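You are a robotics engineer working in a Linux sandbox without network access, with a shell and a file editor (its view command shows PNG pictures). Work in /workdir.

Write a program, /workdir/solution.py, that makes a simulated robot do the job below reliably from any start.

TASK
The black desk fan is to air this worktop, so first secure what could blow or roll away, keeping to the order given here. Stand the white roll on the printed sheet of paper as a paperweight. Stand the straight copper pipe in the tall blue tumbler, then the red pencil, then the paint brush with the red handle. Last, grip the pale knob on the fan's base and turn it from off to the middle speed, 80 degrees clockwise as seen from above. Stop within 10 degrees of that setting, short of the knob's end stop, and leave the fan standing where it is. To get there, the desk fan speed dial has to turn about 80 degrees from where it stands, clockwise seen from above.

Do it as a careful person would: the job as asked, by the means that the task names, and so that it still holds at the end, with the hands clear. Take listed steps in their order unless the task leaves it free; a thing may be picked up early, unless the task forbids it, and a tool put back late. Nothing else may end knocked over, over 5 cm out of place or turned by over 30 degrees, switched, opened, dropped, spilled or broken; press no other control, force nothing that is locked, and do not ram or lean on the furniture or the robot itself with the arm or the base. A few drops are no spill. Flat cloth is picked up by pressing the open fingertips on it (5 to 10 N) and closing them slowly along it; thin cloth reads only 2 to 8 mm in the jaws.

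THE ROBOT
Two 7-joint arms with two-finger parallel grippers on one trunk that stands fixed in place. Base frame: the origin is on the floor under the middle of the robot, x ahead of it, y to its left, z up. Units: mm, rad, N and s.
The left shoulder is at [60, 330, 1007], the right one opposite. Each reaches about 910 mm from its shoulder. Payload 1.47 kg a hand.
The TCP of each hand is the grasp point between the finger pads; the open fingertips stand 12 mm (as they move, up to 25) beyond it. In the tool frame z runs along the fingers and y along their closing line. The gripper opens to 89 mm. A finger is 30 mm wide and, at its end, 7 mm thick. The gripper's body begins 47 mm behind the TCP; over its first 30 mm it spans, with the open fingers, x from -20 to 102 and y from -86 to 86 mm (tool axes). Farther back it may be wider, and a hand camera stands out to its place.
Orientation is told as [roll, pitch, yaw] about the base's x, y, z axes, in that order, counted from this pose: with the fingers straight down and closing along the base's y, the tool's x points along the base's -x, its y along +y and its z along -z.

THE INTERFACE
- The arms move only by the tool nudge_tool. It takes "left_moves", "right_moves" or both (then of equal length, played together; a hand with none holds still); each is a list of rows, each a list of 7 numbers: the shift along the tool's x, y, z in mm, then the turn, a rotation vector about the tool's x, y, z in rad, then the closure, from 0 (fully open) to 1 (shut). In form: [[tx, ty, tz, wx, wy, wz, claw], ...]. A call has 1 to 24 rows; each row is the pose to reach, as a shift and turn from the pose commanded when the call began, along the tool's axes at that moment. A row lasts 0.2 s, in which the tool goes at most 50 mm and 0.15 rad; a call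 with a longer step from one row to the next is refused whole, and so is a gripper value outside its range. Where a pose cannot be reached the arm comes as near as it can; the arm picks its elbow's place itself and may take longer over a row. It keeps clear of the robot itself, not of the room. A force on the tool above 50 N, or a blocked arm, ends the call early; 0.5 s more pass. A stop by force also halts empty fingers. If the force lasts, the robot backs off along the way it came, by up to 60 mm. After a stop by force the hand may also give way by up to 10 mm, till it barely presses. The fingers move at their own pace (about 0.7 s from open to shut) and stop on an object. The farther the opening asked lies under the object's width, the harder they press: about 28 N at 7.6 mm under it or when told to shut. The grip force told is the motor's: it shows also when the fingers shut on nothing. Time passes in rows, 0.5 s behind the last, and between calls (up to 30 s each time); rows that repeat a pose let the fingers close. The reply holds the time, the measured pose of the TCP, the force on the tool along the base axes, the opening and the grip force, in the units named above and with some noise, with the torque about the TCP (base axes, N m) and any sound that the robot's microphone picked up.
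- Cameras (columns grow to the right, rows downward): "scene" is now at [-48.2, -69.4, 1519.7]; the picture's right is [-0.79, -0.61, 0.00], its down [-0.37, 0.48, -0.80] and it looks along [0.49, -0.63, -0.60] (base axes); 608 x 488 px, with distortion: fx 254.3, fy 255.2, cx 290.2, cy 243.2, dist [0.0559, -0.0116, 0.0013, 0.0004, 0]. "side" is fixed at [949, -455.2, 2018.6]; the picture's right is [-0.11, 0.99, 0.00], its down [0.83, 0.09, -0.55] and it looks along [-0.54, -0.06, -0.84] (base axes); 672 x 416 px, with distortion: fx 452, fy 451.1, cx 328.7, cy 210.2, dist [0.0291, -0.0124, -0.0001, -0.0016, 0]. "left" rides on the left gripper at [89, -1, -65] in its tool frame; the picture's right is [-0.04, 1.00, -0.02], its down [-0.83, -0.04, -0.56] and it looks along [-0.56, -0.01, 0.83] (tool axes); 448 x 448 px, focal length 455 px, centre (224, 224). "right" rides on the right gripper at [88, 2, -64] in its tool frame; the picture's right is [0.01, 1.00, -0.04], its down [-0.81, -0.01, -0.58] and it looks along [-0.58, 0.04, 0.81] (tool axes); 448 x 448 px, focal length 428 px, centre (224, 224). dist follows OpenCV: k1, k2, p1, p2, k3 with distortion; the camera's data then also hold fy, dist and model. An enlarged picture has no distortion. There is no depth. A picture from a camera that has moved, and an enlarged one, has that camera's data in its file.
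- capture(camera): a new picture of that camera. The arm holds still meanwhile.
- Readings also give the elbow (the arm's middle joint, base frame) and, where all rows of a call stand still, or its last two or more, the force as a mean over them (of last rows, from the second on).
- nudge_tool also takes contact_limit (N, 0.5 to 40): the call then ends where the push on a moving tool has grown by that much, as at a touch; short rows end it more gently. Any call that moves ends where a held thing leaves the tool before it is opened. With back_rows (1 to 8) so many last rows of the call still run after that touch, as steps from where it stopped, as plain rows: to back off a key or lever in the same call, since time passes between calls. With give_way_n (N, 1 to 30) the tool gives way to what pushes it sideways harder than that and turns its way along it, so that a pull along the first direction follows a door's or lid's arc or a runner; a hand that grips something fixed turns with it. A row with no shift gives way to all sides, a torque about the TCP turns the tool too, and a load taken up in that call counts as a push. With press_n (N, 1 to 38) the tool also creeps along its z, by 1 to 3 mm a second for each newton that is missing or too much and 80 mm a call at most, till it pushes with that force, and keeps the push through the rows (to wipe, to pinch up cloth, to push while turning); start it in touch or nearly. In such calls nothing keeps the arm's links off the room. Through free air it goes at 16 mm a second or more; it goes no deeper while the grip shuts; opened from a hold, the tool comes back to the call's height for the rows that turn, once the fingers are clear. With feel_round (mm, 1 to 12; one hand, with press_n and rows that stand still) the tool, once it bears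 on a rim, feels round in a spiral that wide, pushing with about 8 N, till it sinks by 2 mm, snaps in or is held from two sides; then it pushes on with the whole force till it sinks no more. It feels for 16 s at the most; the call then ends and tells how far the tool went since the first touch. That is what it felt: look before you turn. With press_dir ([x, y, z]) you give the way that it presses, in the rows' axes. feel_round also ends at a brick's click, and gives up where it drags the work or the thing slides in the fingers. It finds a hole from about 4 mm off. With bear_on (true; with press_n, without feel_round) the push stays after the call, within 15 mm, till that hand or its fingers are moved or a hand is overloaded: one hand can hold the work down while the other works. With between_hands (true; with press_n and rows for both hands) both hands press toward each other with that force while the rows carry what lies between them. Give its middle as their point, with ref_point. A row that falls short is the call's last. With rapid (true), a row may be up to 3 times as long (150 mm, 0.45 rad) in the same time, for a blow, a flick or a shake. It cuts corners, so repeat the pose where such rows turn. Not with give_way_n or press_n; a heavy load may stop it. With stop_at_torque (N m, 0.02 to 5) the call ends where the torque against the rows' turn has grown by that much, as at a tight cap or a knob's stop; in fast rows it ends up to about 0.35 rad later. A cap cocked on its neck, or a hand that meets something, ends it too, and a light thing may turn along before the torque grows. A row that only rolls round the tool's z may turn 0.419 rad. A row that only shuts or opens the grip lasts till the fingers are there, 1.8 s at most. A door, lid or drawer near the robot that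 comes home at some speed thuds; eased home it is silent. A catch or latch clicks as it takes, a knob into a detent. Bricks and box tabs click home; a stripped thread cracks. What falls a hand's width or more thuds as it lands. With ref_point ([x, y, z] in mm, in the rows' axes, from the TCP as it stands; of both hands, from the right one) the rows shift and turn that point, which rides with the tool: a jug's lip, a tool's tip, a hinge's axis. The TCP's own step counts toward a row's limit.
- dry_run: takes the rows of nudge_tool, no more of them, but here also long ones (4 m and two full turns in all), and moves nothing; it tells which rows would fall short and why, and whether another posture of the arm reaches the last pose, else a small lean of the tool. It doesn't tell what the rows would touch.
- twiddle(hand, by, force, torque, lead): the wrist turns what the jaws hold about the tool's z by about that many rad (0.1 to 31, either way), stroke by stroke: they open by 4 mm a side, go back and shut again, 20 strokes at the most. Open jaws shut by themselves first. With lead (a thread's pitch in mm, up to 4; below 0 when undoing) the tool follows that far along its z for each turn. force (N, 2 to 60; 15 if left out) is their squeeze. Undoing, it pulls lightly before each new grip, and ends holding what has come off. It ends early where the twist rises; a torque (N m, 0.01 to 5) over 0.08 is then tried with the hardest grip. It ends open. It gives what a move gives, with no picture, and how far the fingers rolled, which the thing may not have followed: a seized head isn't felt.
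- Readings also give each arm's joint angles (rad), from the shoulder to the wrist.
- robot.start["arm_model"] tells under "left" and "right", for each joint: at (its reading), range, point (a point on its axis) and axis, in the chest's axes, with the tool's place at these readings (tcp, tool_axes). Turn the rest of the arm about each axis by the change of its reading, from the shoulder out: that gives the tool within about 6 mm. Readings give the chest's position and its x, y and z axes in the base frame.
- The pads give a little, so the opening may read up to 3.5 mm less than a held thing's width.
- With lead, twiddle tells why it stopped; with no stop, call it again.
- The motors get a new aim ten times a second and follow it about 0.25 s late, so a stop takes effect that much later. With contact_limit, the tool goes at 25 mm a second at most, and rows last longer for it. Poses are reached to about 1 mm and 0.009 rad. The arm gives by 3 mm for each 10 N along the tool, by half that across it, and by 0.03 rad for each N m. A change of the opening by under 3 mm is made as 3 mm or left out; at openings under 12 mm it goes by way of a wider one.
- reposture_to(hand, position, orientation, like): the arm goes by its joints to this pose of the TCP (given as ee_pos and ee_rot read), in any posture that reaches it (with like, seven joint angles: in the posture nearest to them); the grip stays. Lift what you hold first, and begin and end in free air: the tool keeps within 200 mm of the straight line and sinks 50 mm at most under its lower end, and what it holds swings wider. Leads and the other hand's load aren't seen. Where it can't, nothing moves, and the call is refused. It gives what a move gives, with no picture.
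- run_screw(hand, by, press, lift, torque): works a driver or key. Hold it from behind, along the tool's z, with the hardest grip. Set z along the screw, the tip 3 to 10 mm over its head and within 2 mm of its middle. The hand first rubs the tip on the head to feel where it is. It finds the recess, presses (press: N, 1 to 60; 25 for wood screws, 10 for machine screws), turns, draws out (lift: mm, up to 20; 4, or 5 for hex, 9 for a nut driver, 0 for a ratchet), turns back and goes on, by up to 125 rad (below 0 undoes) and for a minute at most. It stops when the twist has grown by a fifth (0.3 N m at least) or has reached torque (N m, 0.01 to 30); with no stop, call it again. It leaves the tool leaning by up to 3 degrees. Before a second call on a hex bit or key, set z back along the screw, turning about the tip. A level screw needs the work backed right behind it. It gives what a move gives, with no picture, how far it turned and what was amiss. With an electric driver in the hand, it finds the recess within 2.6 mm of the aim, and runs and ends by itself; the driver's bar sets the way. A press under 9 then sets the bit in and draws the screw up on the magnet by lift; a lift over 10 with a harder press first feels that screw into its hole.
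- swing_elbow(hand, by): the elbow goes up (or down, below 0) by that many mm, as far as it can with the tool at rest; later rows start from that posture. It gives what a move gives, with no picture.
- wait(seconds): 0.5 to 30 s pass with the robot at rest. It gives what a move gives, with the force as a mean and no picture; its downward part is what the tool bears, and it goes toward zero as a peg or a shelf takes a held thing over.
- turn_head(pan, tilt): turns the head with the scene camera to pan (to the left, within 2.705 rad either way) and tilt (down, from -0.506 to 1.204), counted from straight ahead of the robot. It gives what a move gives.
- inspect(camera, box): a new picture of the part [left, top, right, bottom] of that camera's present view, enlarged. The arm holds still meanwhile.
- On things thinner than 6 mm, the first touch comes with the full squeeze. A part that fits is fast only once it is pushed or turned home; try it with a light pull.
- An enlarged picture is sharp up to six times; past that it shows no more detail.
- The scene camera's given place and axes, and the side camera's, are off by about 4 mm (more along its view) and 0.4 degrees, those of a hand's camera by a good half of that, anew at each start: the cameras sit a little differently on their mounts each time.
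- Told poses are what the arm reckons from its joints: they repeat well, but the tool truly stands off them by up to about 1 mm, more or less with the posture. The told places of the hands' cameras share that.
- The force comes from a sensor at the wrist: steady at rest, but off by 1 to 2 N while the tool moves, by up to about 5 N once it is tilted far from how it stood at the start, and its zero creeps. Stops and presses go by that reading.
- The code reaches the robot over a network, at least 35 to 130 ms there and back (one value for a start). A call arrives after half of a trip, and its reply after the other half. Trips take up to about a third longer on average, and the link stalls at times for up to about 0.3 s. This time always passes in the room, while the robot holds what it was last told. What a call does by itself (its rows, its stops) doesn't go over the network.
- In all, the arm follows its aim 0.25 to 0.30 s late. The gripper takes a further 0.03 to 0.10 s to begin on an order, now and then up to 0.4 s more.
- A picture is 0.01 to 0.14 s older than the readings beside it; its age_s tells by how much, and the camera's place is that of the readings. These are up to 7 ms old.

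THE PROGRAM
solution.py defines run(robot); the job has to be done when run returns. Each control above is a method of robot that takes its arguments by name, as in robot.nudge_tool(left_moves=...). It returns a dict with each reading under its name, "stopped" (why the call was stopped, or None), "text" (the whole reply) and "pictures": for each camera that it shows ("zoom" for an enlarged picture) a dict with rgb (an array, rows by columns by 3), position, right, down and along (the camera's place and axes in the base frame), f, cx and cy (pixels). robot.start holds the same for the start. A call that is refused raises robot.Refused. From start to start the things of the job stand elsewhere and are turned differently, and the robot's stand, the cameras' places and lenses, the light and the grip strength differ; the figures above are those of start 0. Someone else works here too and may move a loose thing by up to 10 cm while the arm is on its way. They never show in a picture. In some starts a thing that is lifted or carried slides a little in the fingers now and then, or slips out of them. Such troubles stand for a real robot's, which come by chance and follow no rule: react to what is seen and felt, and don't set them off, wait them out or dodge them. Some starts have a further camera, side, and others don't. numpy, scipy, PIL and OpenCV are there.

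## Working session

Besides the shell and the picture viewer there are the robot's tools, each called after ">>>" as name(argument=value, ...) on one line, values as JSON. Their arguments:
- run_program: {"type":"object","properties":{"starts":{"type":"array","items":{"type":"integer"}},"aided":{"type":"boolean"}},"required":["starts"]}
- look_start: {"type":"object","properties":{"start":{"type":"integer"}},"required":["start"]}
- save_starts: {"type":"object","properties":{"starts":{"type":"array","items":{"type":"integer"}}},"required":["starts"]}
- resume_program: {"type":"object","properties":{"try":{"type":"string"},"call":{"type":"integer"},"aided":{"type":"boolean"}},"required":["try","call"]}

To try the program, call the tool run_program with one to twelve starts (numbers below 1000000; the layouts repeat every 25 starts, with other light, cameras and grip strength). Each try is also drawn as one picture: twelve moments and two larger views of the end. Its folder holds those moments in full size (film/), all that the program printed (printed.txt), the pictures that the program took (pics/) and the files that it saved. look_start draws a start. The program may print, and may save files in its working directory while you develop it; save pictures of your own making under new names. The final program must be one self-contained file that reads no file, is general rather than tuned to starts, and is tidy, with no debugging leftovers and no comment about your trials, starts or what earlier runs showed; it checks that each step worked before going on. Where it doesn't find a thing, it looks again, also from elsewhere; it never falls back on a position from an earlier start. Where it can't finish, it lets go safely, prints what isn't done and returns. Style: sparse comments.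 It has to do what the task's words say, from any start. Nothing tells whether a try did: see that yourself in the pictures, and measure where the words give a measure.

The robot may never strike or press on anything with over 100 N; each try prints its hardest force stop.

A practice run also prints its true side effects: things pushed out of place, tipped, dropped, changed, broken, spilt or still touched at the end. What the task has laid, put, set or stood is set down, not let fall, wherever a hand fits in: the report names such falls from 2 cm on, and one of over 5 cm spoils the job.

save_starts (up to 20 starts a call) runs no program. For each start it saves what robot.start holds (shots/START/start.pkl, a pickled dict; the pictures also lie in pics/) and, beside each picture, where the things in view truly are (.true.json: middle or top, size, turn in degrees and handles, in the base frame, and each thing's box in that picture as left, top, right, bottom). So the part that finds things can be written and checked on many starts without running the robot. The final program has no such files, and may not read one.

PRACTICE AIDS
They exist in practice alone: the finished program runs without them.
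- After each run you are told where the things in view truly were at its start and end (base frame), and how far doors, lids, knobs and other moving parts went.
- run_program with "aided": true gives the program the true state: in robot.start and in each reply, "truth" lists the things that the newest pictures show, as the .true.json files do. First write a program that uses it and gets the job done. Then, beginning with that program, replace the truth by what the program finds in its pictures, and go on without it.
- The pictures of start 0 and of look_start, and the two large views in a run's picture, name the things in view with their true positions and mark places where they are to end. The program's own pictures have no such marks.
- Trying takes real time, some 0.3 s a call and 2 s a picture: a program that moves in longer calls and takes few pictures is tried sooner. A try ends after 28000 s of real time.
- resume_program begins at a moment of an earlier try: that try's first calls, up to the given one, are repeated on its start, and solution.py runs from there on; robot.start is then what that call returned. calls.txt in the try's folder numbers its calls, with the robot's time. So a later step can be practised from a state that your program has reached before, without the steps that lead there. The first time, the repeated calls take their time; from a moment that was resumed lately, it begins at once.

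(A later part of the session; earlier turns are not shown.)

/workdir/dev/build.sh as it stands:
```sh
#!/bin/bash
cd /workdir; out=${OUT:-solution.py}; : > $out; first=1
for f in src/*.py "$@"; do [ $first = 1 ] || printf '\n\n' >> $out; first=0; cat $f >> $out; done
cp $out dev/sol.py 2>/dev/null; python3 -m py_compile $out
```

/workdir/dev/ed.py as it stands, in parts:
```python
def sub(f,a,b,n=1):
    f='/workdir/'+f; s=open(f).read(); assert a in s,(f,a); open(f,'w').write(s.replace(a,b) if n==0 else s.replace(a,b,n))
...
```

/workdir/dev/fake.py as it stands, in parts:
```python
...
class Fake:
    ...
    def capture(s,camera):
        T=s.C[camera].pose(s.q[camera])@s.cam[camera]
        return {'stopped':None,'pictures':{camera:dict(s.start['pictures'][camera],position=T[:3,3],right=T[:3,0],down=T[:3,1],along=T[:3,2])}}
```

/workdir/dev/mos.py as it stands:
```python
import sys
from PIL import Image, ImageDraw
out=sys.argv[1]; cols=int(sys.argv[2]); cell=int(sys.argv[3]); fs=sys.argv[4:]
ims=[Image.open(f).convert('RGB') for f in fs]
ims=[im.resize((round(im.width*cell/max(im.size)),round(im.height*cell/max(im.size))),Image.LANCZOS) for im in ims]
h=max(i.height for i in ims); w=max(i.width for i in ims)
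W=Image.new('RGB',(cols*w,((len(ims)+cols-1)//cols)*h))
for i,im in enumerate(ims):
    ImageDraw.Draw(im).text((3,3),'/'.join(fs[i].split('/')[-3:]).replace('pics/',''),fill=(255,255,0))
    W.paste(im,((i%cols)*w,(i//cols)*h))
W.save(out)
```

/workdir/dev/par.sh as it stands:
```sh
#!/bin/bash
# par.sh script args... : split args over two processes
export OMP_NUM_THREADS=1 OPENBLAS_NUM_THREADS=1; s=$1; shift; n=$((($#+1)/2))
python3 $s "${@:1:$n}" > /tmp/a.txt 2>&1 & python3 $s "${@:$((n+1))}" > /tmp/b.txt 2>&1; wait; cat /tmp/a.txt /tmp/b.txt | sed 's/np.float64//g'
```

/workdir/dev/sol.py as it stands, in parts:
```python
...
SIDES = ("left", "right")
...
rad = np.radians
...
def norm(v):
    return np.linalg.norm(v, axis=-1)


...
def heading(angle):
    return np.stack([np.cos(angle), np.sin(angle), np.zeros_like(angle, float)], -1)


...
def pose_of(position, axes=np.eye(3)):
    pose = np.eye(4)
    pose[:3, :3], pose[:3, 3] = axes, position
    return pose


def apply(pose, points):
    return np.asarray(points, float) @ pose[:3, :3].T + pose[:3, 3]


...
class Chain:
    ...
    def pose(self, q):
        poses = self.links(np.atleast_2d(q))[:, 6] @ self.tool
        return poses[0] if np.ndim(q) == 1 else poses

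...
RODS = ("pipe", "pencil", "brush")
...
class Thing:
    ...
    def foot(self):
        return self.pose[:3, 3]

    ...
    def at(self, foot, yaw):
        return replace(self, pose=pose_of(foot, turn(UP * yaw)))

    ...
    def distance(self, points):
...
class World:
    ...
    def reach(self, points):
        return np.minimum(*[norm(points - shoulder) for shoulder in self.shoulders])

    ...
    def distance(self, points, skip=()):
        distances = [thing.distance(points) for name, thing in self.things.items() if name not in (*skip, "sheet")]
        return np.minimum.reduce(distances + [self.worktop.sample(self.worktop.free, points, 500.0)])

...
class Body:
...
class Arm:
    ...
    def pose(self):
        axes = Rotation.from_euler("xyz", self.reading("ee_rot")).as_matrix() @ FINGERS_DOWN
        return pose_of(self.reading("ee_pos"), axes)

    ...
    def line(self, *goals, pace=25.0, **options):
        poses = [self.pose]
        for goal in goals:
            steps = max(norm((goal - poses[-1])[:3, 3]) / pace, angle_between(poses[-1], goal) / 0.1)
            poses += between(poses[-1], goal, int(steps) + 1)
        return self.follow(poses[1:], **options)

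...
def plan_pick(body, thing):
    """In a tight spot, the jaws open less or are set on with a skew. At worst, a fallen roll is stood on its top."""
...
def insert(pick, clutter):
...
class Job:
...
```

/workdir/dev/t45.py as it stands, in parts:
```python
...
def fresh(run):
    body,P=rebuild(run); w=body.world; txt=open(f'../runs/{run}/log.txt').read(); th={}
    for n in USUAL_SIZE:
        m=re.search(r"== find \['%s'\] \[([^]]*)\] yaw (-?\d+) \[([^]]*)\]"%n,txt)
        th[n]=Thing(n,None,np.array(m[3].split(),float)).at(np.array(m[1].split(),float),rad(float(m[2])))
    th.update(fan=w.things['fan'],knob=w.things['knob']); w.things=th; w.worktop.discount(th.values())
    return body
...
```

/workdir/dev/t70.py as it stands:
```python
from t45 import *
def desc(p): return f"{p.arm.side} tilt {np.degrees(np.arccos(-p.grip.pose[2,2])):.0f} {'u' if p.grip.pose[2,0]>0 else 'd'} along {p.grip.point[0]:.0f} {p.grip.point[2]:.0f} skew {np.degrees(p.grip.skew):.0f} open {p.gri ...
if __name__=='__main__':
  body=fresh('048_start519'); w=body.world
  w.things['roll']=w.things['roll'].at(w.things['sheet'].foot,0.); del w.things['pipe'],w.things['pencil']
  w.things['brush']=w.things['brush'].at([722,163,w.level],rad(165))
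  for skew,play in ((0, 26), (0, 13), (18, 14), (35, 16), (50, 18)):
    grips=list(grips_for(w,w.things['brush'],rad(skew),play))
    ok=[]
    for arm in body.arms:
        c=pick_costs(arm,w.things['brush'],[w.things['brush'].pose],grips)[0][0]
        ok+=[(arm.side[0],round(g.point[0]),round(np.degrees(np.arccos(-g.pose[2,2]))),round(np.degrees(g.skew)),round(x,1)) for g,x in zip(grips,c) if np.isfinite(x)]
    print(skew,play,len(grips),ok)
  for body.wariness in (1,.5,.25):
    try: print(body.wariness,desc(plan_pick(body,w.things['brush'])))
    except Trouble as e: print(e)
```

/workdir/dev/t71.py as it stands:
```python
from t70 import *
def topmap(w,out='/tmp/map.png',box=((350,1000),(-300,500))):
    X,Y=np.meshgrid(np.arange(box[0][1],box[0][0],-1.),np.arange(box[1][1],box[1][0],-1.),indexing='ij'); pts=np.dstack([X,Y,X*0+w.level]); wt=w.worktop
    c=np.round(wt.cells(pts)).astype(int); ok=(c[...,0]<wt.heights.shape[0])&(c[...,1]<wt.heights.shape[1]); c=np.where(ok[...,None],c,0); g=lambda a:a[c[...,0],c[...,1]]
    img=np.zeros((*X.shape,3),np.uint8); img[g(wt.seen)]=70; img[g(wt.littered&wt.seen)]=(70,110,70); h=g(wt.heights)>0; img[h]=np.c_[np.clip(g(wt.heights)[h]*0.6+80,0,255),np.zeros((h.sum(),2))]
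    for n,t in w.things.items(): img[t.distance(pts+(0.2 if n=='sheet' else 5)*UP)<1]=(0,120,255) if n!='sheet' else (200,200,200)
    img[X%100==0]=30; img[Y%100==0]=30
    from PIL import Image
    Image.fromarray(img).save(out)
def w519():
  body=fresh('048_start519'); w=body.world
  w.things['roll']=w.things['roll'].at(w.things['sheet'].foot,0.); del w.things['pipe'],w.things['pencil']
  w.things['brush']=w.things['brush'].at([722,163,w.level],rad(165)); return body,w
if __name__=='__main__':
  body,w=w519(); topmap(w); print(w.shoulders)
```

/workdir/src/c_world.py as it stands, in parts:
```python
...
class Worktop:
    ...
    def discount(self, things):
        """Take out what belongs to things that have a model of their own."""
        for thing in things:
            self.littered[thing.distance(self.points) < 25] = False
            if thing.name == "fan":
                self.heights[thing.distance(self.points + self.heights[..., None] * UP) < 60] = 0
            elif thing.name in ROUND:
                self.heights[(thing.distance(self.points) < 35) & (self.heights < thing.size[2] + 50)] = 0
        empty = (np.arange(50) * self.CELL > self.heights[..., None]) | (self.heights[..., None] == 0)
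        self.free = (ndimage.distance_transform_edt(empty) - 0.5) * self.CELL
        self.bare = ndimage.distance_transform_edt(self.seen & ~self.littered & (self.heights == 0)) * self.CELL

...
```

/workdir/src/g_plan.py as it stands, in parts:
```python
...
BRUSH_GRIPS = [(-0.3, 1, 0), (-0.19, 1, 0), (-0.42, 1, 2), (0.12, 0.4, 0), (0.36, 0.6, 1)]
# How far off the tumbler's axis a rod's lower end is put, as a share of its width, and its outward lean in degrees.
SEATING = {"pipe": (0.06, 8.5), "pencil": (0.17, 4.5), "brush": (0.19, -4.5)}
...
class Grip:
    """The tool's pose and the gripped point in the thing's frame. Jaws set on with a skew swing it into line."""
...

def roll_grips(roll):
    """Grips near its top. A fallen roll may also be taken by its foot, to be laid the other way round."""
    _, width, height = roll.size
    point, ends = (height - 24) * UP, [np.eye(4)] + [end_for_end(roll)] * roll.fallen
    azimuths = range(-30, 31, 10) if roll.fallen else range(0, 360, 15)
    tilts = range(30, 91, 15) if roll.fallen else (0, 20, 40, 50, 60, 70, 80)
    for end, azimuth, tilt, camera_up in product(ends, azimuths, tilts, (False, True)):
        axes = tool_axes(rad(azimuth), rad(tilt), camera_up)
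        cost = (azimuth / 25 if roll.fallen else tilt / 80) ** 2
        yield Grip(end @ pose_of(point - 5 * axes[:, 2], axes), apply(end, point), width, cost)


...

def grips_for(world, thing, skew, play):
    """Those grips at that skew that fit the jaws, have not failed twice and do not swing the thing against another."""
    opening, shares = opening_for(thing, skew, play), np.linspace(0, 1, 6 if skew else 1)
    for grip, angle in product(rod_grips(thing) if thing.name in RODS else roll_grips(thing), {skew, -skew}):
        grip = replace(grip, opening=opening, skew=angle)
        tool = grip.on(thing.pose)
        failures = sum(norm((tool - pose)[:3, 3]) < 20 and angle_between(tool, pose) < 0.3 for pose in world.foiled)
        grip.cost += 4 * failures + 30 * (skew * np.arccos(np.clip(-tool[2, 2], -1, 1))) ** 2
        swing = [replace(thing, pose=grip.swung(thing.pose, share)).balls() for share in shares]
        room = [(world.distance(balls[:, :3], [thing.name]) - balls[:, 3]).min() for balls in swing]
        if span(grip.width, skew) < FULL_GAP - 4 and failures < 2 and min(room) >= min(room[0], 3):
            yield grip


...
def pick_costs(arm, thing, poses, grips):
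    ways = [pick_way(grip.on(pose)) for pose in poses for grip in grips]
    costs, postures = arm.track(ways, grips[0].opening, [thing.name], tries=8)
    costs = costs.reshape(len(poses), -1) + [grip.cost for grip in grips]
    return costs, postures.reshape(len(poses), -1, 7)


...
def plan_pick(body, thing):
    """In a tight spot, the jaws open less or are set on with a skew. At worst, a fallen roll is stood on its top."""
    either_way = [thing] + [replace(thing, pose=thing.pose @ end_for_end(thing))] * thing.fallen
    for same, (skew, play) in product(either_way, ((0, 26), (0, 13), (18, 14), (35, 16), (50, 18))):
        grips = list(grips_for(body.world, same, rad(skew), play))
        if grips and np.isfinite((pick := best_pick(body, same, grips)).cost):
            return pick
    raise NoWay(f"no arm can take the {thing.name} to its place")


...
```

>>> run_program(starts=[513], aided=true)

```text
start 513: the program ran to its end; ended at 53 s after 45 calls; force stops 0; side effects: tape roll lies mostly off the cloth; picture: runs/049_start513/film.png
truly, at the start (base frame, mm): masking film roll middle [753.0, -810.0, 906.0], turned 93.0 degrees; delivery note middle [387.0, -833.0, 858.0], its own corners [[491.0, -769.0, 858.0], [362.0, -714.0, 858.0], [284.0, -897.0, 858.0], [413.0, -951.0, 858.0]], 100% lying open; copper pipe offcut middle [703.0, -666.0, 865.0], turned 88.0 degrees; tall tumbler middle [427.0, -666.0, 943.0], turned 36.0 degrees; carpenters pencil middle [616.0, -629.0, 861.0], turned -55.0 degrees; paint brush middle [638.0, -901.0, 866.0], turned -99.0 degrees; desk fan speed dial middle [76.0, -578.0, 903.0], turned to 0.0 degrees (shut 0.0, open 120.0); desk fan vanes middle [86.0, -603.0, 1108.0], turned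 to 0.0 degrees (shut 0.0, open 180.0); desk fan middle [101.0, -640.0, 1046.0], turned -159.0 degrees
truly, at the end (base frame, mm): masking film roll middle [753.0, -810.0, 906.0], turned 93.0 degrees; delivery note middle [387.0, -833.0, 858.0], its own corners [[491.0, -769.0, 858.0], [362.0, -714.0, 858.0], [284.0, -897.0, 858.0], [413.0, -951.0, 858.0]], 100% lying open; copper pipe offcut middle [703.0, -666.0, 865.0], turned 88.0 degrees; tall tumbler middle [427.0, -666.0, 943.0], turned 36.0 degrees; carpenters pencil middle [616.0, -629.0, 861.0], turned -55.0 degrees; paint brush middle [638.0, -901.0, 866.0], turned -99.0 degrees; desk fan speed dial middle [76.0, -578.0, 903.0], turned to 0.0 degrees (shut 0.0, open 120.0)
truly, parts that move: desk fan speed dial turns from 0 (shut) to 120 (open) degrees: 0 at the start, 0 to 0 on the way, 0 at the end; desk fan vanes turns from 0 (shut) to 180 (open) degrees: 0 at the start, 0 to 0 on the way, 0 at the end
```

```bash
cd /workdir && cat runs/049_start513/log.txt
```

```text
[ 0.    0.7   0.    0.9   0.   -0.16  0.  ] low [-3.05433 -2.02458 -3.05433 -0.05236 -3.05433 -1.65806 -3.05433]
890 got 890.0 err [-0.3  0.   0.6] ang 0.004 q [ 0.01   0.721 -0.028  0.86  -0.012 -0.14   0.033] None model 890.1 ik [ True]
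896 got 896.7 err [ 0.9 -1.1 -0.3] ang 0.007 q [-0.01   0.777  0.017  0.761 -0.024 -0.096  0.016] None model 896.6 ik [ True]
900 got 900.0 err [-0.   0.4  0.1] ang 0.007 q [ 0.009  0.806 -0.024  0.698 -0.016 -0.056  0.033] None model 900.0 ik [ True]
903 got 902.8 err [-0.4  0.6  0.4] ang 0.004 q [ 0.007  0.846 -0.026  0.63  -0.014 -0.035  0.037] None model 902.8 ik [ True]
905 got 904.6 err [ 0.1 -0.6 -1.1] ang 0.006 q [-0.009  0.873  0.017  0.583 -0.019 -0.014  0.01 ] None model 904.4 ik [ True]
907 got 907.2 err [-0.1  0.6  0.6] ang 0.007 q [ 0.003  0.951 -0.017  0.429 -0.017  0.068  0.031] None model 907.0 ik [ True]
910 got 907.1 err [-2.8  0.3 -0.7] ang 0.007 q [ 0.003  0.949 -0.017  0.431 -0.017  0.068  0.031] None model 907.0 ik [False]
back [ 0.2 -0.4  0.2] [ 0.01   0.7   -0.031  0.902 -0.023 -0.164  0.045] None
```

```bash
cd /workdir && python3 - <<'EOF'
import sys; sys.path.insert(0,'dev')
from ed import *
sub('src/g_plan.py','''# How far off the tumbler's axis''','''# From the surest grips to those for tight or far spots: the jaws' skew in degrees, their play, how far short they stop.
ROD_STYLES = [(0, 26, 0), (0, 13, 0), (18, 14, 0), (35, 16, 0), (50, 18, 0)]
ROLL_STYLES = ROD_STYLES[:3] + [(0, 12, 10), (0, 12, 18), (0, 12, 26)]
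# How far off the tumbler's axis''')
sub('src/g_plan.py','def roll_grips(roll):','def roll_grips(roll, short):')
sub('src/g_plan.py','''        yield Grip(end @ pose_of(point - 5 * axes[:, 2], axes), apply(end, point), width, cost)
''','''        pose = pose_of(point - 5 * axes[:, 2] - short * heading(rad(azimuth)), axes)
        yield Grip(end @ pose, apply(end, point), width, cost)
''')
sub('src/g_plan.py','def grips_for(world, thing, skew, play):','def grips_for(world, thing, skew, play, short):')
sub('src/g_plan.py','else roll_grips(thing),','else roll_grips(thing, short),')
sub('src/g_plan.py','''    """In a tight spot, the jaws open less or are set on with a skew. At worst, a fallen roll is stood on its top."""
''','''    """The best pick in the surest style that has one. At worst, a fallen roll is stood on its top."""
''')
sub('src/g_plan.py','''    for same, (skew, play) in product(either_way, ((0, 26), (0, 13), (18, 14), (35, 16), (50, 18))):
        grips = list(grips_for(body.world, same, rad(skew), play))
''','''    for same, (skew, play, short) in product(either_way, ROD_STYLES if thing.name in RODS else ROLL_STYLES):
        grips = list(grips_for(body.world, same, rad(skew), play, short))
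''')
EOF
dev/build.sh dev/x_log.py; cd dev; cat > t73.py <<'EOF'
from t71 import *
def pickable(body,thing):
    out=[]
    for body.wariness in (1,.25,0):
      for st in ROD_STYLES if thing.name in RODS else ROLL_STYLES:
        grips=list(grips_for(body.world,thing,rad(st[0]),*st[1:]))
        c=min([pick_costs(arm,thing,[thing.pose],grips)[0].min() for arm in body.arms]) if grips else np.inf
        if np.isfinite(c): return body.wariness,st,round(c,1)
if __name__=='__main__':
  for f in sys.argv[1:]:
    run,name,kind,th=pickle.load(open(f,'rb')); body=fresh(run); w=body.world; w.things=th; t=th[name]
    print(f[-10:],name,'r',round(w.reach(t.middle)),'gap',round(float(w.distance(t.middle,[name]))-t.size[1]/2),pickable(body,t),flush=True)
EOF
time ./par.sh t73.py /tmp/np2_*.pkl
```

```text
_428_6.pkl roll r 768 gap 52 None
_428_7.pkl roll r 718 gap 1 None
_429_2.pkl roll r 904 gap 5 None
_430_2.pkl roll r 952 gap 80 None
_430_3.pkl roll r 927 gap 12 None
_431_2.pkl roll r 707 gap 13 (1, (0, 12, 10), (2.9))
_432_1.pkl roll r 958 gap 51 None
_432_2.pkl roll r 944 gap 90 None
_432_3.pkl roll r 912 gap 100 (0.25, (0, 12, 18), (3.0))
433_15.pkl pencil r 779 gap 81 None
_433_4.pkl roll r 951 gap 43 None
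_433_5.pkl roll r 952 gap 94 None
_433_6.pkl roll r 944 gap 119 None
_434_1.pkl roll r 896 gap 47 None
_434_4.pkl roll r 891 gap 85 (1, (0, 12, 26), (2.4))
_437_2.pkl roll r 791 gap -6 (1, (0, 12, 10), (3.0))
_438_1.pkl roll r 932 gap 106 (0.25, (0, 12, 26), (3.2))
_438_2.pkl roll r 931 gap 41 (0.25, (0, 12, 18), (4.5))
_440_2.pkl roll r 818 gap 24 None
444_24.pkl brush r 770 gap 91 None
_444_5.pkl roll r 711 gap 26 None
_447_2.pkl roll r 926 gap 92 (1, (0, 12, 18), (3.1))
_447_3.pkl roll r 918 gap 78 (1, (0, 12, 10), (2.9))
real	2m34.303s
user	4m15.393s
sys	0m5.162s
```

```bash
cd /workdir; diff -r /tmp/src_047 src; md5sum solution.py; ls runs | tail -4
```

```text
diff -r /tmp/src_047/c_world.py src/c_world.py
147a148
>         self.foiled = []
diff -r /tmp/src_047/g_plan.py src/g_plan.py
10a11,13
> # From the surest grips to those for tight or far spots: the jaws' skew in degrees, their play, how far short they stop.
> ROD_STYLES = [(0, 26, 0), (0, 13, 0), (18, 14, 0), (35, 16, 0), (50, 18, 0)]
> ROLL_STYLES = ROD_STYLES[:3] + [(0, 12, 10), (0, 12, 18), (0, 12, 26)]
53a57,60
> def span(width, skew):
>     return (width + 22 * abs(np.sin(skew))) / np.cos(skew)
> 
> 
55c62
<     return min(FULL_GAP, (thing.size[1] + 22 * abs(np.sin(skew))) / np.cos(skew) + play)
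---
>     return min(FULL_GAP, span(thing.size[1], skew) + play)
77c84
< def roll_grips(roll):
---
> def roll_grips(roll, short):
86c93,94
<         yield Grip(end @ pose_of(point - 5 * axes[:, 2], axes), apply(end, point), width, cost)
---
>         pose = pose_of(point - 5 * axes[:, 2] - short * heading(rad(azimuth)), axes)
>         yield Grip(end @ pose, apply(end, point), width, cost)
98,99c106,107
< def grips_for(world, thing, skew, play):
<     """Those grips at that skew that do not swing the thing against another."""
---
> def grips_for(world, thing, skew, play, short):
>     """Those grips at that skew that fit the jaws, have not failed twice and do not swing the thing against another."""
101,103c109,113
<     for grip, angle in product(rod_grips(thing) if thing.name in RODS else roll_grips(thing), {skew, -skew}):
<         tilt = np.arccos(np.clip(-grip.on(thing.pose)[2, 2], -1, 1))
<         grip = replace(grip, opening=opening, skew=angle, cost=grip.cost + 30 * (skew * tilt) ** 2)
---
>     for grip, angle in product(rod_grips(thing) if thing.name in RODS else roll_grips(thing, short), {skew, -skew}):
>         grip = replace(grip, opening=opening, skew=angle)
>         tool = grip.on(thing.pose)
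>         failures = sum(norm((tool - pose)[:3, 3]) < 20 and angle_between(tool, pose) < 0.3 for pose in world.foiled)
>         grip.cost += 4 * failures + 30 * (skew * np.arccos(np.clip(-tool[2, 2], -1, 1))) ** 2
106c116
<         if min(room) >= min(room[0], 3):
---
>         if span(grip.width, skew) < FULL_GAP - 4 and failures < 2 and min(room) >= min(room[0], 3):
234c244
<     """In a tight spot, the jaws open less or are set on with a skew. At worst, a fallen roll is stood on its top."""
---
>     """The best pick in the surest style that has one. At worst, a fallen roll is stood on its top."""
236,237c246,247
<     for same, (skew, play) in product(either_way, ((0, 26), (0, 13), (18, 14), (35, 16), (50, 18))):
<         grips = list(grips_for(body.world, same, rad(skew), play))
---
>     for same, (skew, play, short) in product(either_way, ROD_STYLES if thing.name in RODS else ROLL_STYLES):
>         grips = list(grips_for(body.world, same, rad(skew), play, short))
diff -r /tmp/src_047/i_job.py src/i_job.py
16a17,32
> def close_on(arm, thing, grip, goal):
>     if thing.name in RODS:
>         # Open fingers are shorter, so they touch down lower than they close.
>         shorter = lowest_corner(goal[:3, :3], arm.gap) - lowest_corner(goal[:3, :3], grip.width)
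>         over = arm.lower(shifted(goal, -shorter * UP), 5)
>         if over > 4:
>             raise Trouble(f"a finger met something at the {thing.name}")
>         arm.move(shifted(goal, (max(over, -2) + 1) * UP))
>     elif arm.feel(goal) and arm.pose[2, 3] > goal[2, 3] + 6:
>         raise Trouble(f"a finger met the {thing.name}")
>     arm.jaws(0)
>     if abs(arm.gap - grip.width) > 0.25 * grip.width + 4:
>         arm.jaws(grip.opening)
>         raise Trouble(f"the jaws did not close on the {thing.name} as they should")
> 
> 
25,37c41,45
<         if thing.name in RODS:
<             # Open fingers are shorter, so they touch down lower than they close.
<             shorter = lowest_corner(goal[:3, :3], arm.gap) - lowest_corner(goal[:3, :3], grip.width)
<             over = arm.lower(shifted(goal, -shorter * UP), 5)
<             if over > 4:
<                 raise Trouble(f"a finger met something at the {thing.name}")
<             arm.move(shifted(goal, (max(over, -2) + 1) * UP))
<         elif arm.feel(goal) and arm.pose[2, 3] > goal[2, 3] + 6:
<             raise Trouble(f"a finger met the {thing.name}")
<         arm.jaws(0)
<         if abs(arm.gap - grip.width) > 0.25 * grip.width + 4:
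<             arm.jaws(grip.opening)
<             raise Trouble(f"the jaws did not close on the {thing.name} as they should")
---
>         try:
>             close_on(arm, thing, grip, goal)
>         except Trouble:
>             arm.world.foiled.append(goal)
>             raise
6572afebed6e0dd75d50bbea3fca50f7  solution.py
047_start523
048_start513
048_start519
049_start513
```

```bash
cd /workdir/dev && cat > t74.py <<'EOF'
from t71 import *
from PIL import Image,ImageDraw
fs=[]
for k in ('428_6','428_7','434_1','440_2','444_5','433_15','444_24','429_2'):
    run,name,kind,th=pickle.load(open(f'/tmp/np2_{k}.pkl','rb')); body=fresh(run); w=body.world; w.things=th; t=th[name]; x,y=np.round(t.foot[:2])
    topmap(w,f'/tmp/tm_{k}.png',((x-350,x+150),(y-250,y+250))); im=Image.open(f'/tmp/tm_{k}.png'); d=ImageDraw.Draw(im)
    for s in w.shoulders:
        if norm(s-t.middle)<940: d.line([250,150,y+250-s[1],x+150-s[0]],fill='yellow')
    d.text((10,480),f'level {w.level:.0f} '+str([round(norm(s-t.middle)) for s in w.shoulders])); im.save(f'/tmp/tm_{k}.png'); fs.append(f'/tmp/tm_{k}.png')
os.system('python3 mos.py /tmp/m.png 4 330 '+' '.join(fs))
EOF
python3 t74.py
```

```text
(no output)
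```

View /tmp/m.png

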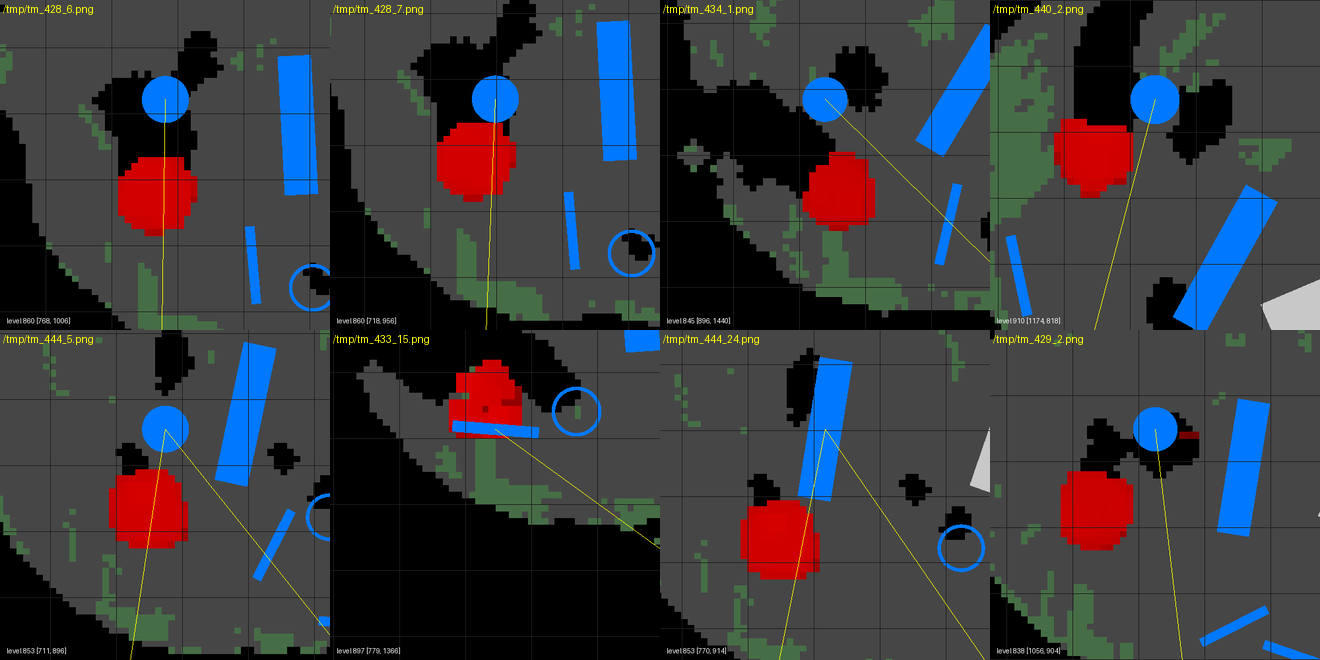

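```bash
cd /workdir && python3 - <<'EOF'
import sys; sys.path.insert(0,'dev')
from ed import *
sub('src/c_world.py','''        empty = (np.arange(50)''','''        self.heights = ndimage.grey_opening(self.heights, 3)
        empty = (np.arange(50)''')
EOF
cat > dev/x_tip.py <<'EOF'
# dev only: force fingertip grips on the standing roll, then stop after the roll step
_roll_grips=roll_grips; SHORT=[26]
def roll_grips(roll,short):
    if roll.fallen: return _roll_grips(roll,short)
    return [g for g in _roll_grips(roll,SHORT[0]) if -g.pose[2,2]<np.cos(rad(65))]
Job.stand_in_tumbler=lambda self,name: None
Job.set_knob=lambda self: None
EOF
dev/build.sh dev/x_tip.py dev/x_log.py
```

```text
(no output)
```

>>> run_program(starts=[513,505,507,522], aided=true)

```text
start 513: the program ran to its end; ended at 433 s after 199 calls; force stops 0; side effects: tape roll lies mostly off the cloth; picture: runs/050_start513/film.png
truly, at the start (base frame, mm): masking film roll middle [753.0, -810.0, 906.0], turned 93.0 degrees; delivery note middle [387.0, -833.0, 858.0], its own corners [[491.0, -769.0, 858.0], [362.0, -714.0, 858.0], [284.0, -897.0, 858.0], [413.0, -951.0, 858.0]], 100% lying open; copper pipe offcut middle [703.0, -666.0, 865.0], turned 88.0 degrees; tall tumbler middle [427.0, -666.0, 943.0], turned 36.0 degrees; carpenters pencil middle [616.0, -629.0, 861.0], turned -55.0 degrees; paint brush middle [638.0, -901.0, 866.0], turned -99.0 degrees; desk fan speed dial middle [76.0, -578.0, 903.0], turned to 0.0 degrees (shut 0.0, open 120.0); desk fan vanes middle [86.0, -603.0, 1108.0], turned to 0.0 degrees (shut 0.0, open 180.0); desk fan middle [101.0, -640.0, 1046.0], turned -159.0 degrees
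truly, at the end (base frame, mm): masking film roll middle [753.0, -810.0, 906.0], turned 93.0 degrees; delivery note middle [387.0, -833.0, 858.0], its own corners [[491.0, -769.0, 858.0], [362.0, -714.0, 858.0], [284.0, -897.0, 858.0], [413.0, -951.0, 858.0]], 100% lying open; copper pipe offcut middle [703.0, -666.0, 865.0], turned 88.0 degrees; tall tumbler middle [427.0, -666.0, 943.0], turned 36.0 degrees; carpenters pencil middle [616.0, -629.0, 861.0], turned -55.0 degrees; paint brush middle [638.0, -901.0, 866.0], turned -99.0 degrees; desk fan speed dial middle [76.0, -578.0, 903.0], turned to 0.0 degrees (shut 0.0, open 120.0)
truly, parts that move: desk fan speed dial turns from 0 (shut) to 120 (open) degrees: 0 at the start, 0 to 0 on the way, 0 at the end; desk fan vanes turns from 0 (shut) to 180 (open) degrees: 0 at the start, 0 to 0 on the way, 0 at the end; shallow glass cupboard door turns from 0 (shut) to 100 (open) degrees: 18.1 at the start, 18.1 to 18.1 on the way, 18.1 at the end
Stopped because no arm can take the roll to its place. Not done: stand the roll on the sheet, stand the pipe in the tumbler, stand the pencil in the tumbler, stand the brush in the tumbler, turn the knob to the middle speed.

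start 505: the program ran to its end; ended at 271 s after 186 calls; force stops 0; side effects: none; picture: runs/050_start505/film.png
truly, at the start (base frame, mm): masking film roll middle [710.0, 886.0, 922.0], turned 78.0 degrees; delivery note middle [766.0, 554.0, 875.0], its own corners [[687.0, 649.0, 875.0], [650.0, 511.0, 875.0], [845.0, 459.0, 875.0], [882.0, 597.0, 875.0]], 100% lying open; copper pipe offcut middle [535.0, 650.0, 882.0], turned -68.0 degrees; tall tumbler middle [543.0, 512.0, 962.0], turned -176.0 degrees; carpenters pencil middle [442.0, 690.0, 878.0], turned 129.0 degrees; paint brush middle [728.0, 763.0, 883.0], turned -175.0 degrees; desk fan speed dial middle [563.0, 217.0, 921.0], turned to 0.0 degrees (shut 0.0, open 120.0); desk fan vanes middle [585.0, 234.0, 1130.0], turned to 0.0 degrees (shut 0.0, open 180.0)
truly, at the end (base frame, mm): masking film roll middle [766.0, 553.0, 922.0], turned -12.0 degrees; delivery note middle [765.0, 554.0, 875.0], its own corners [[687.0, 650.0, 875.0], [649.0, 512.0, 875.0], [844.0, 459.0, 875.0], [882.0, 596.0, 875.0]], 100% lying open; copper pipe offcut middle [535.0, 650.0, 882.0], turned -68.0 degrees; tall tumbler middle [543.0, 512.0, 962.0], turned -176.0 degrees; carpenters pencil middle [442.0, 690.0, 878.0], turned 129.0 degrees; paint brush middle [728.0, 763.0, 883.0], turned -175.0 degrees; desk fan speed dial middle [563.0, 217.0, 921.0], turned to 0.0 degrees (shut 0.0, open 120.0)
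truly, parts that move: desk fan speed dial turns from 0 (shut) to 120 (open) degrees: 0 at the start, 0 to 0 on the way, 0 at the end; desk fan vanes turns from 0 (shut) to 180 (open) degrees: 0 at the start, 0 to 0 on the way, 0 at the end; outer curved door turns from 0 (shut) to 80 (open) degrees: 0 at the start, 0 to 0 on the way, 0 at the end

start 507: the program ran to its end; ended at 246 s after 165 calls; force stops 0; side effects: none; picture: runs/050_start507/film.png
truly, at the start (base frame, mm): masking film roll middle [338.0, 817.0, 1025.0], turned -165.0 degrees; delivery note middle [594.0, 597.0, 976.0], its own corners [[456.0, 610.0, 975.0], [535.0, 471.0, 975.0], [732.0, 583.0, 976.0], [653.0, 722.0, 975.0]], 100% lying open; copper pipe offcut middle [103.0, 581.0, 983.0], turned 145.0 degrees; tall tumbler middle [230.0, 441.0, 1072.0], turned -116.0 degrees; carpenters pencil middle [401.0, 395.0, 979.0], turned 46.0 degrees; paint brush middle [402.0, 741.0, 984.0], turned -135.0 degrees; desk fan speed dial middle [668.0, 153.0, 1026.0], turned to 0.0 degrees (shut 0.0, open 120.0)
truly, at the end (base frame, mm): masking film roll middle [595.0, 598.0, 1025.0], turned 46.0 degrees; delivery note middle [594.0, 596.0, 976.0], its own corners [[456.0, 610.0, 975.0], [535.0, 471.0, 975.0], [732.0, 583.0, 976.0], [653.0, 722.0, 975.0]], 100% lying open; copper pipe offcut middle [103.0, 581.0, 983.0], turned 145.0 degrees; tall tumbler middle [230.0, 441.0, 1072.0], turned -116.0 degrees; carpenters pencil middle [401.0, 395.0, 979.0], turned 46.0 degrees; paint brush middle [402.0, 741.0, 984.0], turned -135.0 degrees; desk fan speed dial middle [668.0, 153.0, 1026.0], turned to 0.0 degrees (shut 0.0, open 120.0)
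truly, parts that move: desk fan speed dial turns from 0 (shut) to 120 (open) degrees: 0 at the start, 0 to 0 on the way, 0 at the end; desk fan vanes turns from 0 (shut) to 180 (open) degrees: 0 at the start, 0 to 0 on the way, 0 at the end; shallow glass cupboard door turns from 0 (shut) to 100 (open) degrees: 0 at the start, 0 to 0 on the way, 0 at the end

start 522: the program ran to its end; ended at 209 s after 136 calls; force stops 0; side effects: none; picture: runs/050_start522/film.png
truly, at the start (base frame, mm): masking film roll middle [700.0, -878.0, 952.0], turned -11.0 degrees; delivery note middle [421.0, -1048.0, 905.0], its own corners [[436.0, -920.0, 905.0], [306.0, -992.0, 905.0], [407.0, -1176.0, 905.0], [537.0, -1104.0, 905.0]], 100% lying open; copper pipe offcut middle [303.0, -845.0, 912.0], turned 38.0 degrees; tall tumbler middle [161.0, -881.0, 995.0], turned 134.0 degrees; carpenters pencil middle [420.0, -577.0, 908.0], turned 106.0 degrees; paint brush middle [545.0, -861.0, 913.0], turned 135.0 degrees; desk fan speed dial middle [10.0, -1135.0, 952.0], turned to 0.0 degrees (shut 0.0, open 120.0)
truly, at the end (base frame, mm): masking film roll middle [422.0, -1049.0, 953.0], turned -101.0 degrees; delivery note middle [422.0, -1049.0, 905.0], its own corners [[437.0, -922.0, 905.0], [307.0, -992.0, 905.0], [406.0, -1177.0, 905.0], [536.0, -1106.0, 905.0]], 100% lying open; copper pipe offcut middle [303.0, -845.0, 912.0], turned 38.0 degrees; tall tumbler middle [161.0, -881.0, 995.0], turned 134.0 degrees; carpenters pencil middle [420.0, -577.0, 908.0], turned 106.0 degrees; paint brush middle [545.0, -861.0, 913.0], turned 135.0 degrees; desk fan speed dial middle [10.0, -1135.0, 952.0], turned to 0.0 degrees (shut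 0.0, open 120.0)
truly, parts that move: desk fan speed dial turns from 0 (shut) to 120 (open) degrees: 0 at the start, 0 to 0 on the way, 0 at the end; desk fan vanes turns from 0 (shut) to 180 (open) degrees: 0 at the start, 0 to 0 on the way, 0 at the end; shallow glass cupboard door turns from 0 (shut) to 100 (open) degrees: 18.2 at the start, 18.2 to 18.2 on the way, 18.2 at the end
```

```bash
cd /workdir && for s in 513 505 507 522; do echo "## $s"; grep -E "plan_pick|TROUBLE|STOP|grasp>close_on|set_down>(lower|jaws)|share|find \['roll" runs/050_start$s/log.txt | grep -v feel_level | cut -c1-190 | head -16; done
```

```text
## 513
== find ['roll'] [ 752.8 -810.2  857.3] yaw 0 [71.1 71.1 96.1]  cpu1
!! plan_pick [] NoWay no arm can take the roll to its place
TROUBLE NoWay no arm can take the roll to its place 
== find ['roll'] [ 753.  -810.   857.3] yaw 0 [71.1 71.1 96. ]  cpu1
== find ['roll'] [ 753.4 -809.   857.3] yaw 0 [70.9 70.9 96.3]  cpu1
!! plan_pick [] NoWay no arm can take the roll to its place
TROUBLE NoWay no arm can take the roll to its place 
== find ['roll'] [ 753.3 -809.1  857.3] yaw 0 [70.9 70.9 96.4]  cpu1
== find ['roll'] [ 753.2 -809.3  857.3] yaw 0 [71.  71.  96.2]  cpu1
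!! plan_pick [] NoWay no arm can take the roll to its place
TROUBLE NoWay no arm can take the roll to its place 
== find ['roll'] [ 753.2 -809.4  857.3] yaw 0 [70.9 70.9 96.3]  cpu1
== find ['roll'] [ 753.9 -809.1  857.3] yaw 0 [71.  71.  96.1]  cpu1
!! plan_pick [] NoWay no arm can take the roll to its place
TROUBLE NoWay no arm can take the roll to its place 
== find ['roll'] [ 753.4 -809.6  857.3] yaw 0 [71.  71.  96.3]  cpu1
## 505
== find ['roll'] [710.1 885.3 875.1] yaw 0 [69.1 69.1 93.2]  cpu1
== plan_pick [] left tilt 70 u along 0 69 skew 0.0 open 89 cost 1.8  cpu1
== share roll 1.0
== share roll 1.0
  131 t190.2 nudge l take>grasp>close_on>feel [687.7 864.2 946.1] F [ 0.4 -0.6  0.6] M [-0.03, 0.06, 0.09] g 88.7  
  132 t191.9 nudge l take>grasp>close_on>jaws [687.8 864.1 946.3] F [ 0.4 -0.6  0.4] M [-0.01, 0.04, 0.06] g 66.0  
  146 t211.6 nudge l set_down>lower>feel [744.3 575.4 952.1] F [ 0.6 -0.7 -0.4] M [0.13, 0.1, 0.0] g 66.0  
  147 t213.9 nudge l set_down>lower>feel [744.2 575.3 946.7] F [ 0.6 -0.2  1.2] M [0.07, 0.08, 0.0] g 66.0 STOP stopped in row 9 (left hand): the force on the tool changed by as much as was 
  148 t215.5 nudge l set_down>jaws [744.3 574.7 946.3] F [ 0.5 -0.7  0.2] M [0.07, 0.04, 0.01] g 88.7  
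== find ['roll'] [766.6 552.5 875.1] yaw 0 [68.1 68.1 91.8]  cpu5
## 507
== find ['roll'] [341.  817.2 975.2] yaw 0 [74.1 74.1 99.1]  cpu1
== plan_pick [] left tilt 70 u along 0 75 skew 0.0 open 89 cost 1.3  cpu1
== share roll 0.17
TROUBLE Trouble the roll is no longer where it was seen 
== find ['roll'] [294.  771.4 975.2] yaw 0 [74.6 74.6 99. ]  cpu1
== find ['roll'] [294.9 771.5 975.2] yaw 0 [ 74.8  74.8 100. ]  cpu1
== plan_pick [] left tilt 70 u along 0 76 skew 0.0 open 89 cost 1.2  cpu1
== share roll 1.0
== share roll 1.0
  133 t191.7 nudge l take>grasp>close_on>feel [ 317.1  749.7 1052.9] F [ 1.4 -0.6 -0.6] M [0.06, 0.14, 0.11] g 88.9  
  134 t193.3 nudge l take>grasp>close_on>jaws [ 317.1  749.4 1053. ] F [ 1.8 -0.6 -0.2] M [0.03, 0.12, 0.13] g 71.3  
  147 t213.7 nudge l set_down>lower>feel [ 565.1  605.5 1060.1] F [ 2.5 -0.6 -2.4] M [-0.03, -0.07, -0.01] g 71.3  
  148 t216.4 nudge l set_down>lower>feel [ 565.7  605.7 1053.1] F [ 3.1 -0.4 -0.5] M [-0.05, -0.06, -0.01] g 71.3 STOP stopped in row 10 (left hand): the force on the tool changed by as much
  149 t217.8 nudge l set_down>jaws [ 565.7  605.7 1053.2] F [ 2.5 -0.7 -1.5] M [-0.02, -0.09, 0.0] g 88.9  
== find ['roll'] [595.7 598.  975.2] yaw 0 [74. 74. 99.]  cpu5
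## 522
== find ['roll'] [ 700.2 -877.9  905. ] yaw 0 [70.8 70.8 95.9]  cpu1
== plan_pick [] right tilt 70 u along 0 72 skew 0.0 open 89 cost 1.4  cpu1
== share roll 1.0
== share roll 1.0
  104 t158.5 nudge r take>grasp>close_on>feel [ 671.3 -869.7  978. ] F [ 2.   1.8 -2.7] M [-0.12, -0.36, -0.39] g 88.8  
  105 t160.2 nudge r take>grasp>close_on>jaws [ 670.9 -870.1  978.3] F [ 2.   1.7 -2.7] M [-0.12, -0.35, -0.41] g 66.8  
  116 t178.0 nudge r set_down>lower>feel [  429.4 -1018.3   985.4] F [-0.8  1.  -3.8] M [-0.39, 0.02, 0.09] g 66.8  
  117 t180.7 nudge r set_down>lower>feel [  429.6 -1018.5   978.6] F [-1.1  1.5 -2. ] M [-0.49, -0.01, 0.13] g 66.8 STOP stopped in row 11 (right hand): the force on the tool changed by as m
  118 t182.1 nudge r set_down>jaws [  429.5 -1018.4   978.5] F [-0.8  1.1 -3.1] M [-0.44, 0.03, 0.1] g 88.4  
== find ['roll'] [  422.1 -1048.9   905. ] yaw 0 [70.4 70.4 95.4]  cpu5
```

```bash
cd /workdir; dev/build.sh dev/x_log.py; cd dev; cat > t75.py <<'EOF'
from t71 import *
def w513():
    body=fresh('048_start513'); w=body.world; w.things['roll']=w.things['roll'].at([849,-810,w.level],0.); return body,w
if __name__=='__main__':
  body,w=(w513 if sys.argv[1]=='513' else w519)(); name='roll' if sys.argv[1]=='513' else 'brush'
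  if name=='roll': topmap(w,box=((0,1000),(-1100,-250)))
  for body.wariness in (1,.5,.25,.125,.03):
    try: print(sys.argv[1],body.wariness,desc(plan_pick(body,w.things[name])))
    except Trouble as e: print(e)
EOF
./par.sh t75.py 513 519
```

```text
513 1 right tilt 70 u along 0 72 skew 0 open 83 cost 5.9 RELAY
no arm can take the roll to its place
513 0.25 right tilt 70 u along 0 72 skew 0 open 83 cost 5.6 RELAY
513 0.125 right tilt 70 u along 0 72 skew 0 open 83 cost 5.8 RELAY
no arm can take the roll to its place
no arm can take the brush to its place
no arm can take the brush to its place
519 0.25 left tilt 15 u along -64 0 skew 35 open 89 cost 5.7 
519 0.125 left tilt 15 d along -64 0 skew 35 open 89 cost 5.0 
519 0.03 left tilt 15 u along -64 0 skew 35 open 89 cost 5.5 
```

View /tmp/map.png

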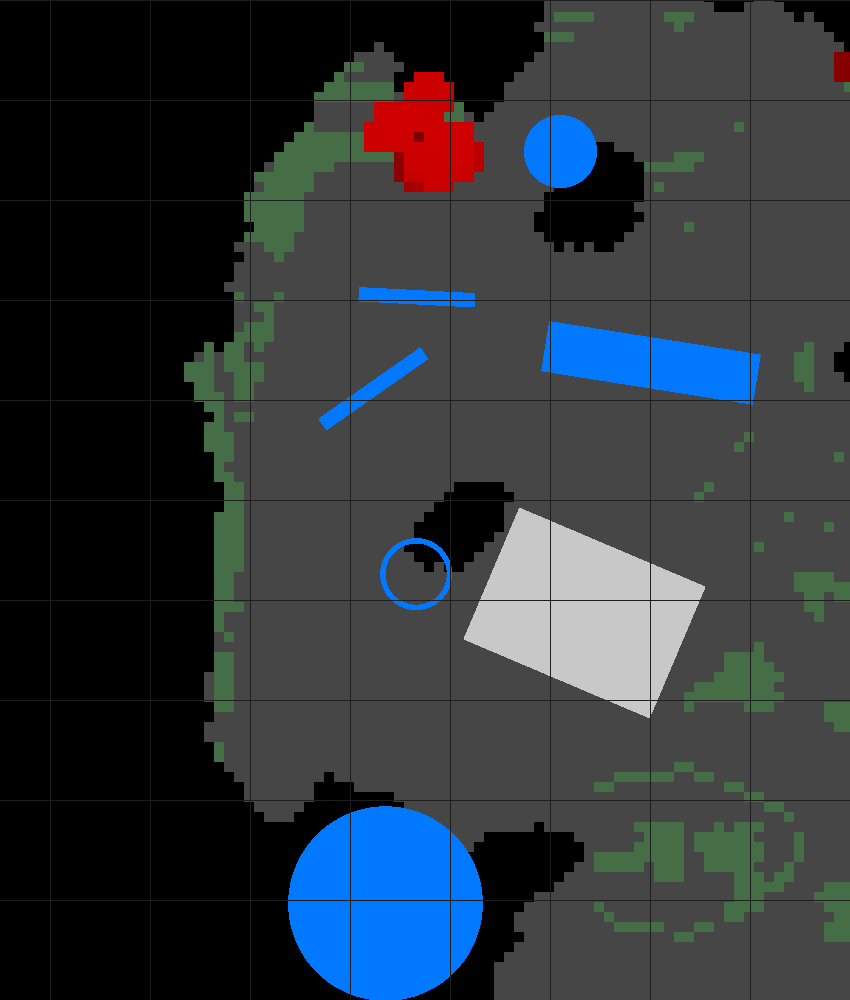

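```bash
cd /workdir && ls dev/x_*.py; tail -2 runs/047_start513/calls.txt runs/047_start519/calls.txt 2>/dev/null || (tail -n2 runs/047_start513/calls.txt; tail -n2 runs/047_start519/calls.txt); grep -n capture runs/047_start513/calls.txt | sed -n 22,27p; python3 - <<'EOF'
import pickle
for s in (513,519):
    st=pickle.load(open(f'runs/048_start{s}/log.pkl','rb'))[0]
    keep={k:st[k] for k in ('arm_model','chest position','chest axes','head pan, tilt')}
    open(f'dev/x_res{s}.py','w').write(f'''KEEP={keep!r}
_binit=Body.__init__
def binit(self,robot):
    pics={{s:robot.capture(camera=s)['pictures'][s] for s in SIDES}}
    robot.start={{**KEEP,**robot.start,**robot.wait(seconds=0.5),'pictures':pics}}
    _binit(self,robot)
Body.__init__=binit
Job.set_knob=lambda self: None
'''+('''Job.stand_in_tumbler=lambda self,name: None
''' if s==513 else '''Job.weigh_sheet_down=lambda self: None
_stand=Job.stand_in_tumbler
Job.stand_in_tumbler=lambda self,name: _stand(self,name) if name=='brush' else None
'''))
EOF
head -c 300 dev/x_res513.py; dev/build.sh dev/x_res513.py dev/x_log.py
```

```text
dev/x_drop.py
dev/x_first.py
dev/x_flip.py
dev/x_log.py
dev/x_one.py
dev/x_phys.py
dev/x_r.py
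dev/x_reach.py
dev/x_survey.py
dev/x_tip.py
261 501.2 s reposture_to
262 502.3 s reposture_to
526 906.1 s reposture_to
527 907.3 s reposture_to
152:152 209.1 s capture
154:154 210.8 s capture
162:162 219.0 s capture
165:165 222.8 s capture
169:169 228.2 s capture
171:171 249.0 s capture
KEEP={'arm_model': {'left': {'at': [0.92694, 0.04067, 0.03176, 1.25332, -0.00122, 1.84743, -2.18341], 'range': [[-3.05433, 3.05433], [-2.02458, 2.05949], [-3.05433, 3.05433], [-0.05236, 3.15905], [-3.05433, 3.05433], [-1.65806, 3.10669], [-3.05433, 3.05433]], 'point': [[60.0, 330.0, 0.0], [60.0, 330
```

>>> resume_program(try="047_start513", call=262)

```text
start 513: the program ran to its end; ended at 936 s after 260 calls; force stops 0; side effects: none; picture: runs/051_start513/film.png
truly, at the start (base frame, mm): masking film roll middle [753.0, -810.0, 906.0], turned 93.0 degrees; delivery note middle [387.0, -833.0, 858.0], its own corners [[491.0, -769.0, 858.0], [362.0, -714.0, 858.0], [284.0, -897.0, 858.0], [413.0, -951.0, 858.0]], 100% lying open; copper pipe offcut middle [703.0, -666.0, 865.0], turned 88.0 degrees; tall tumbler middle [427.0, -666.0, 943.0], turned 36.0 degrees; carpenters pencil middle [616.0, -629.0, 861.0], turned -55.0 degrees; paint brush middle [638.0, -901.0, 866.0], turned -99.0 degrees; desk fan speed dial middle [76.0, -578.0, 903.0], turned to 0.0 degrees (shut 0.0, open 120.0); desk fan vanes middle [86.0, -603.0, 1108.0], turned to 0.0 degrees (shut 0.0, open 180.0); desk fan middle [101.0, -640.0, 1046.0], turned -159.0 degrees
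truly, at the end (base frame, mm): masking film roll middle [389.0, -834.0, 906.0], turned -23.0 degrees; delivery note middle [387.0, -833.0, 858.0], its own corners [[490.0, -769.0, 858.0], [362.0, -714.0, 858.0], [284.0, -897.0, 858.0], [413.0, -951.0, 858.0]], 100% lying open; copper pipe offcut middle [703.0, -666.0, 865.0], turned 88.0 degrees; tall tumbler middle [427.0, -666.0, 943.0], turned 36.0 degrees; carpenters pencil middle [616.0, -629.0, 861.0], turned -55.0 degrees; paint brush middle [638.0, -901.0, 866.0], turned -99.0 degrees; desk fan speed dial middle [76.0, -578.0, 903.0], turned to 0.0 degrees (shut 0.0, open 120.0)
truly, parts that move: desk fan speed dial turns from 0 (shut) to 120 (open) degrees: 0 at the start, 0 to 0 on the way, 0 at the end; desk fan vanes turns from 0 (shut) to 180 (open) degrees: 0 at the start, 0 to 0 on the way, 0 at the end; shallow glass cupboard door turns from 0 (shut) to 100 (open) degrees: 18.1 at the start, 18.1 to 18.1 on the way, 18.1 at the end; shallow china cupboard door turns from 0 (shut) to 100 (open) degrees: 0 at the start, 0 to 0 on the way, 0 at the end
```

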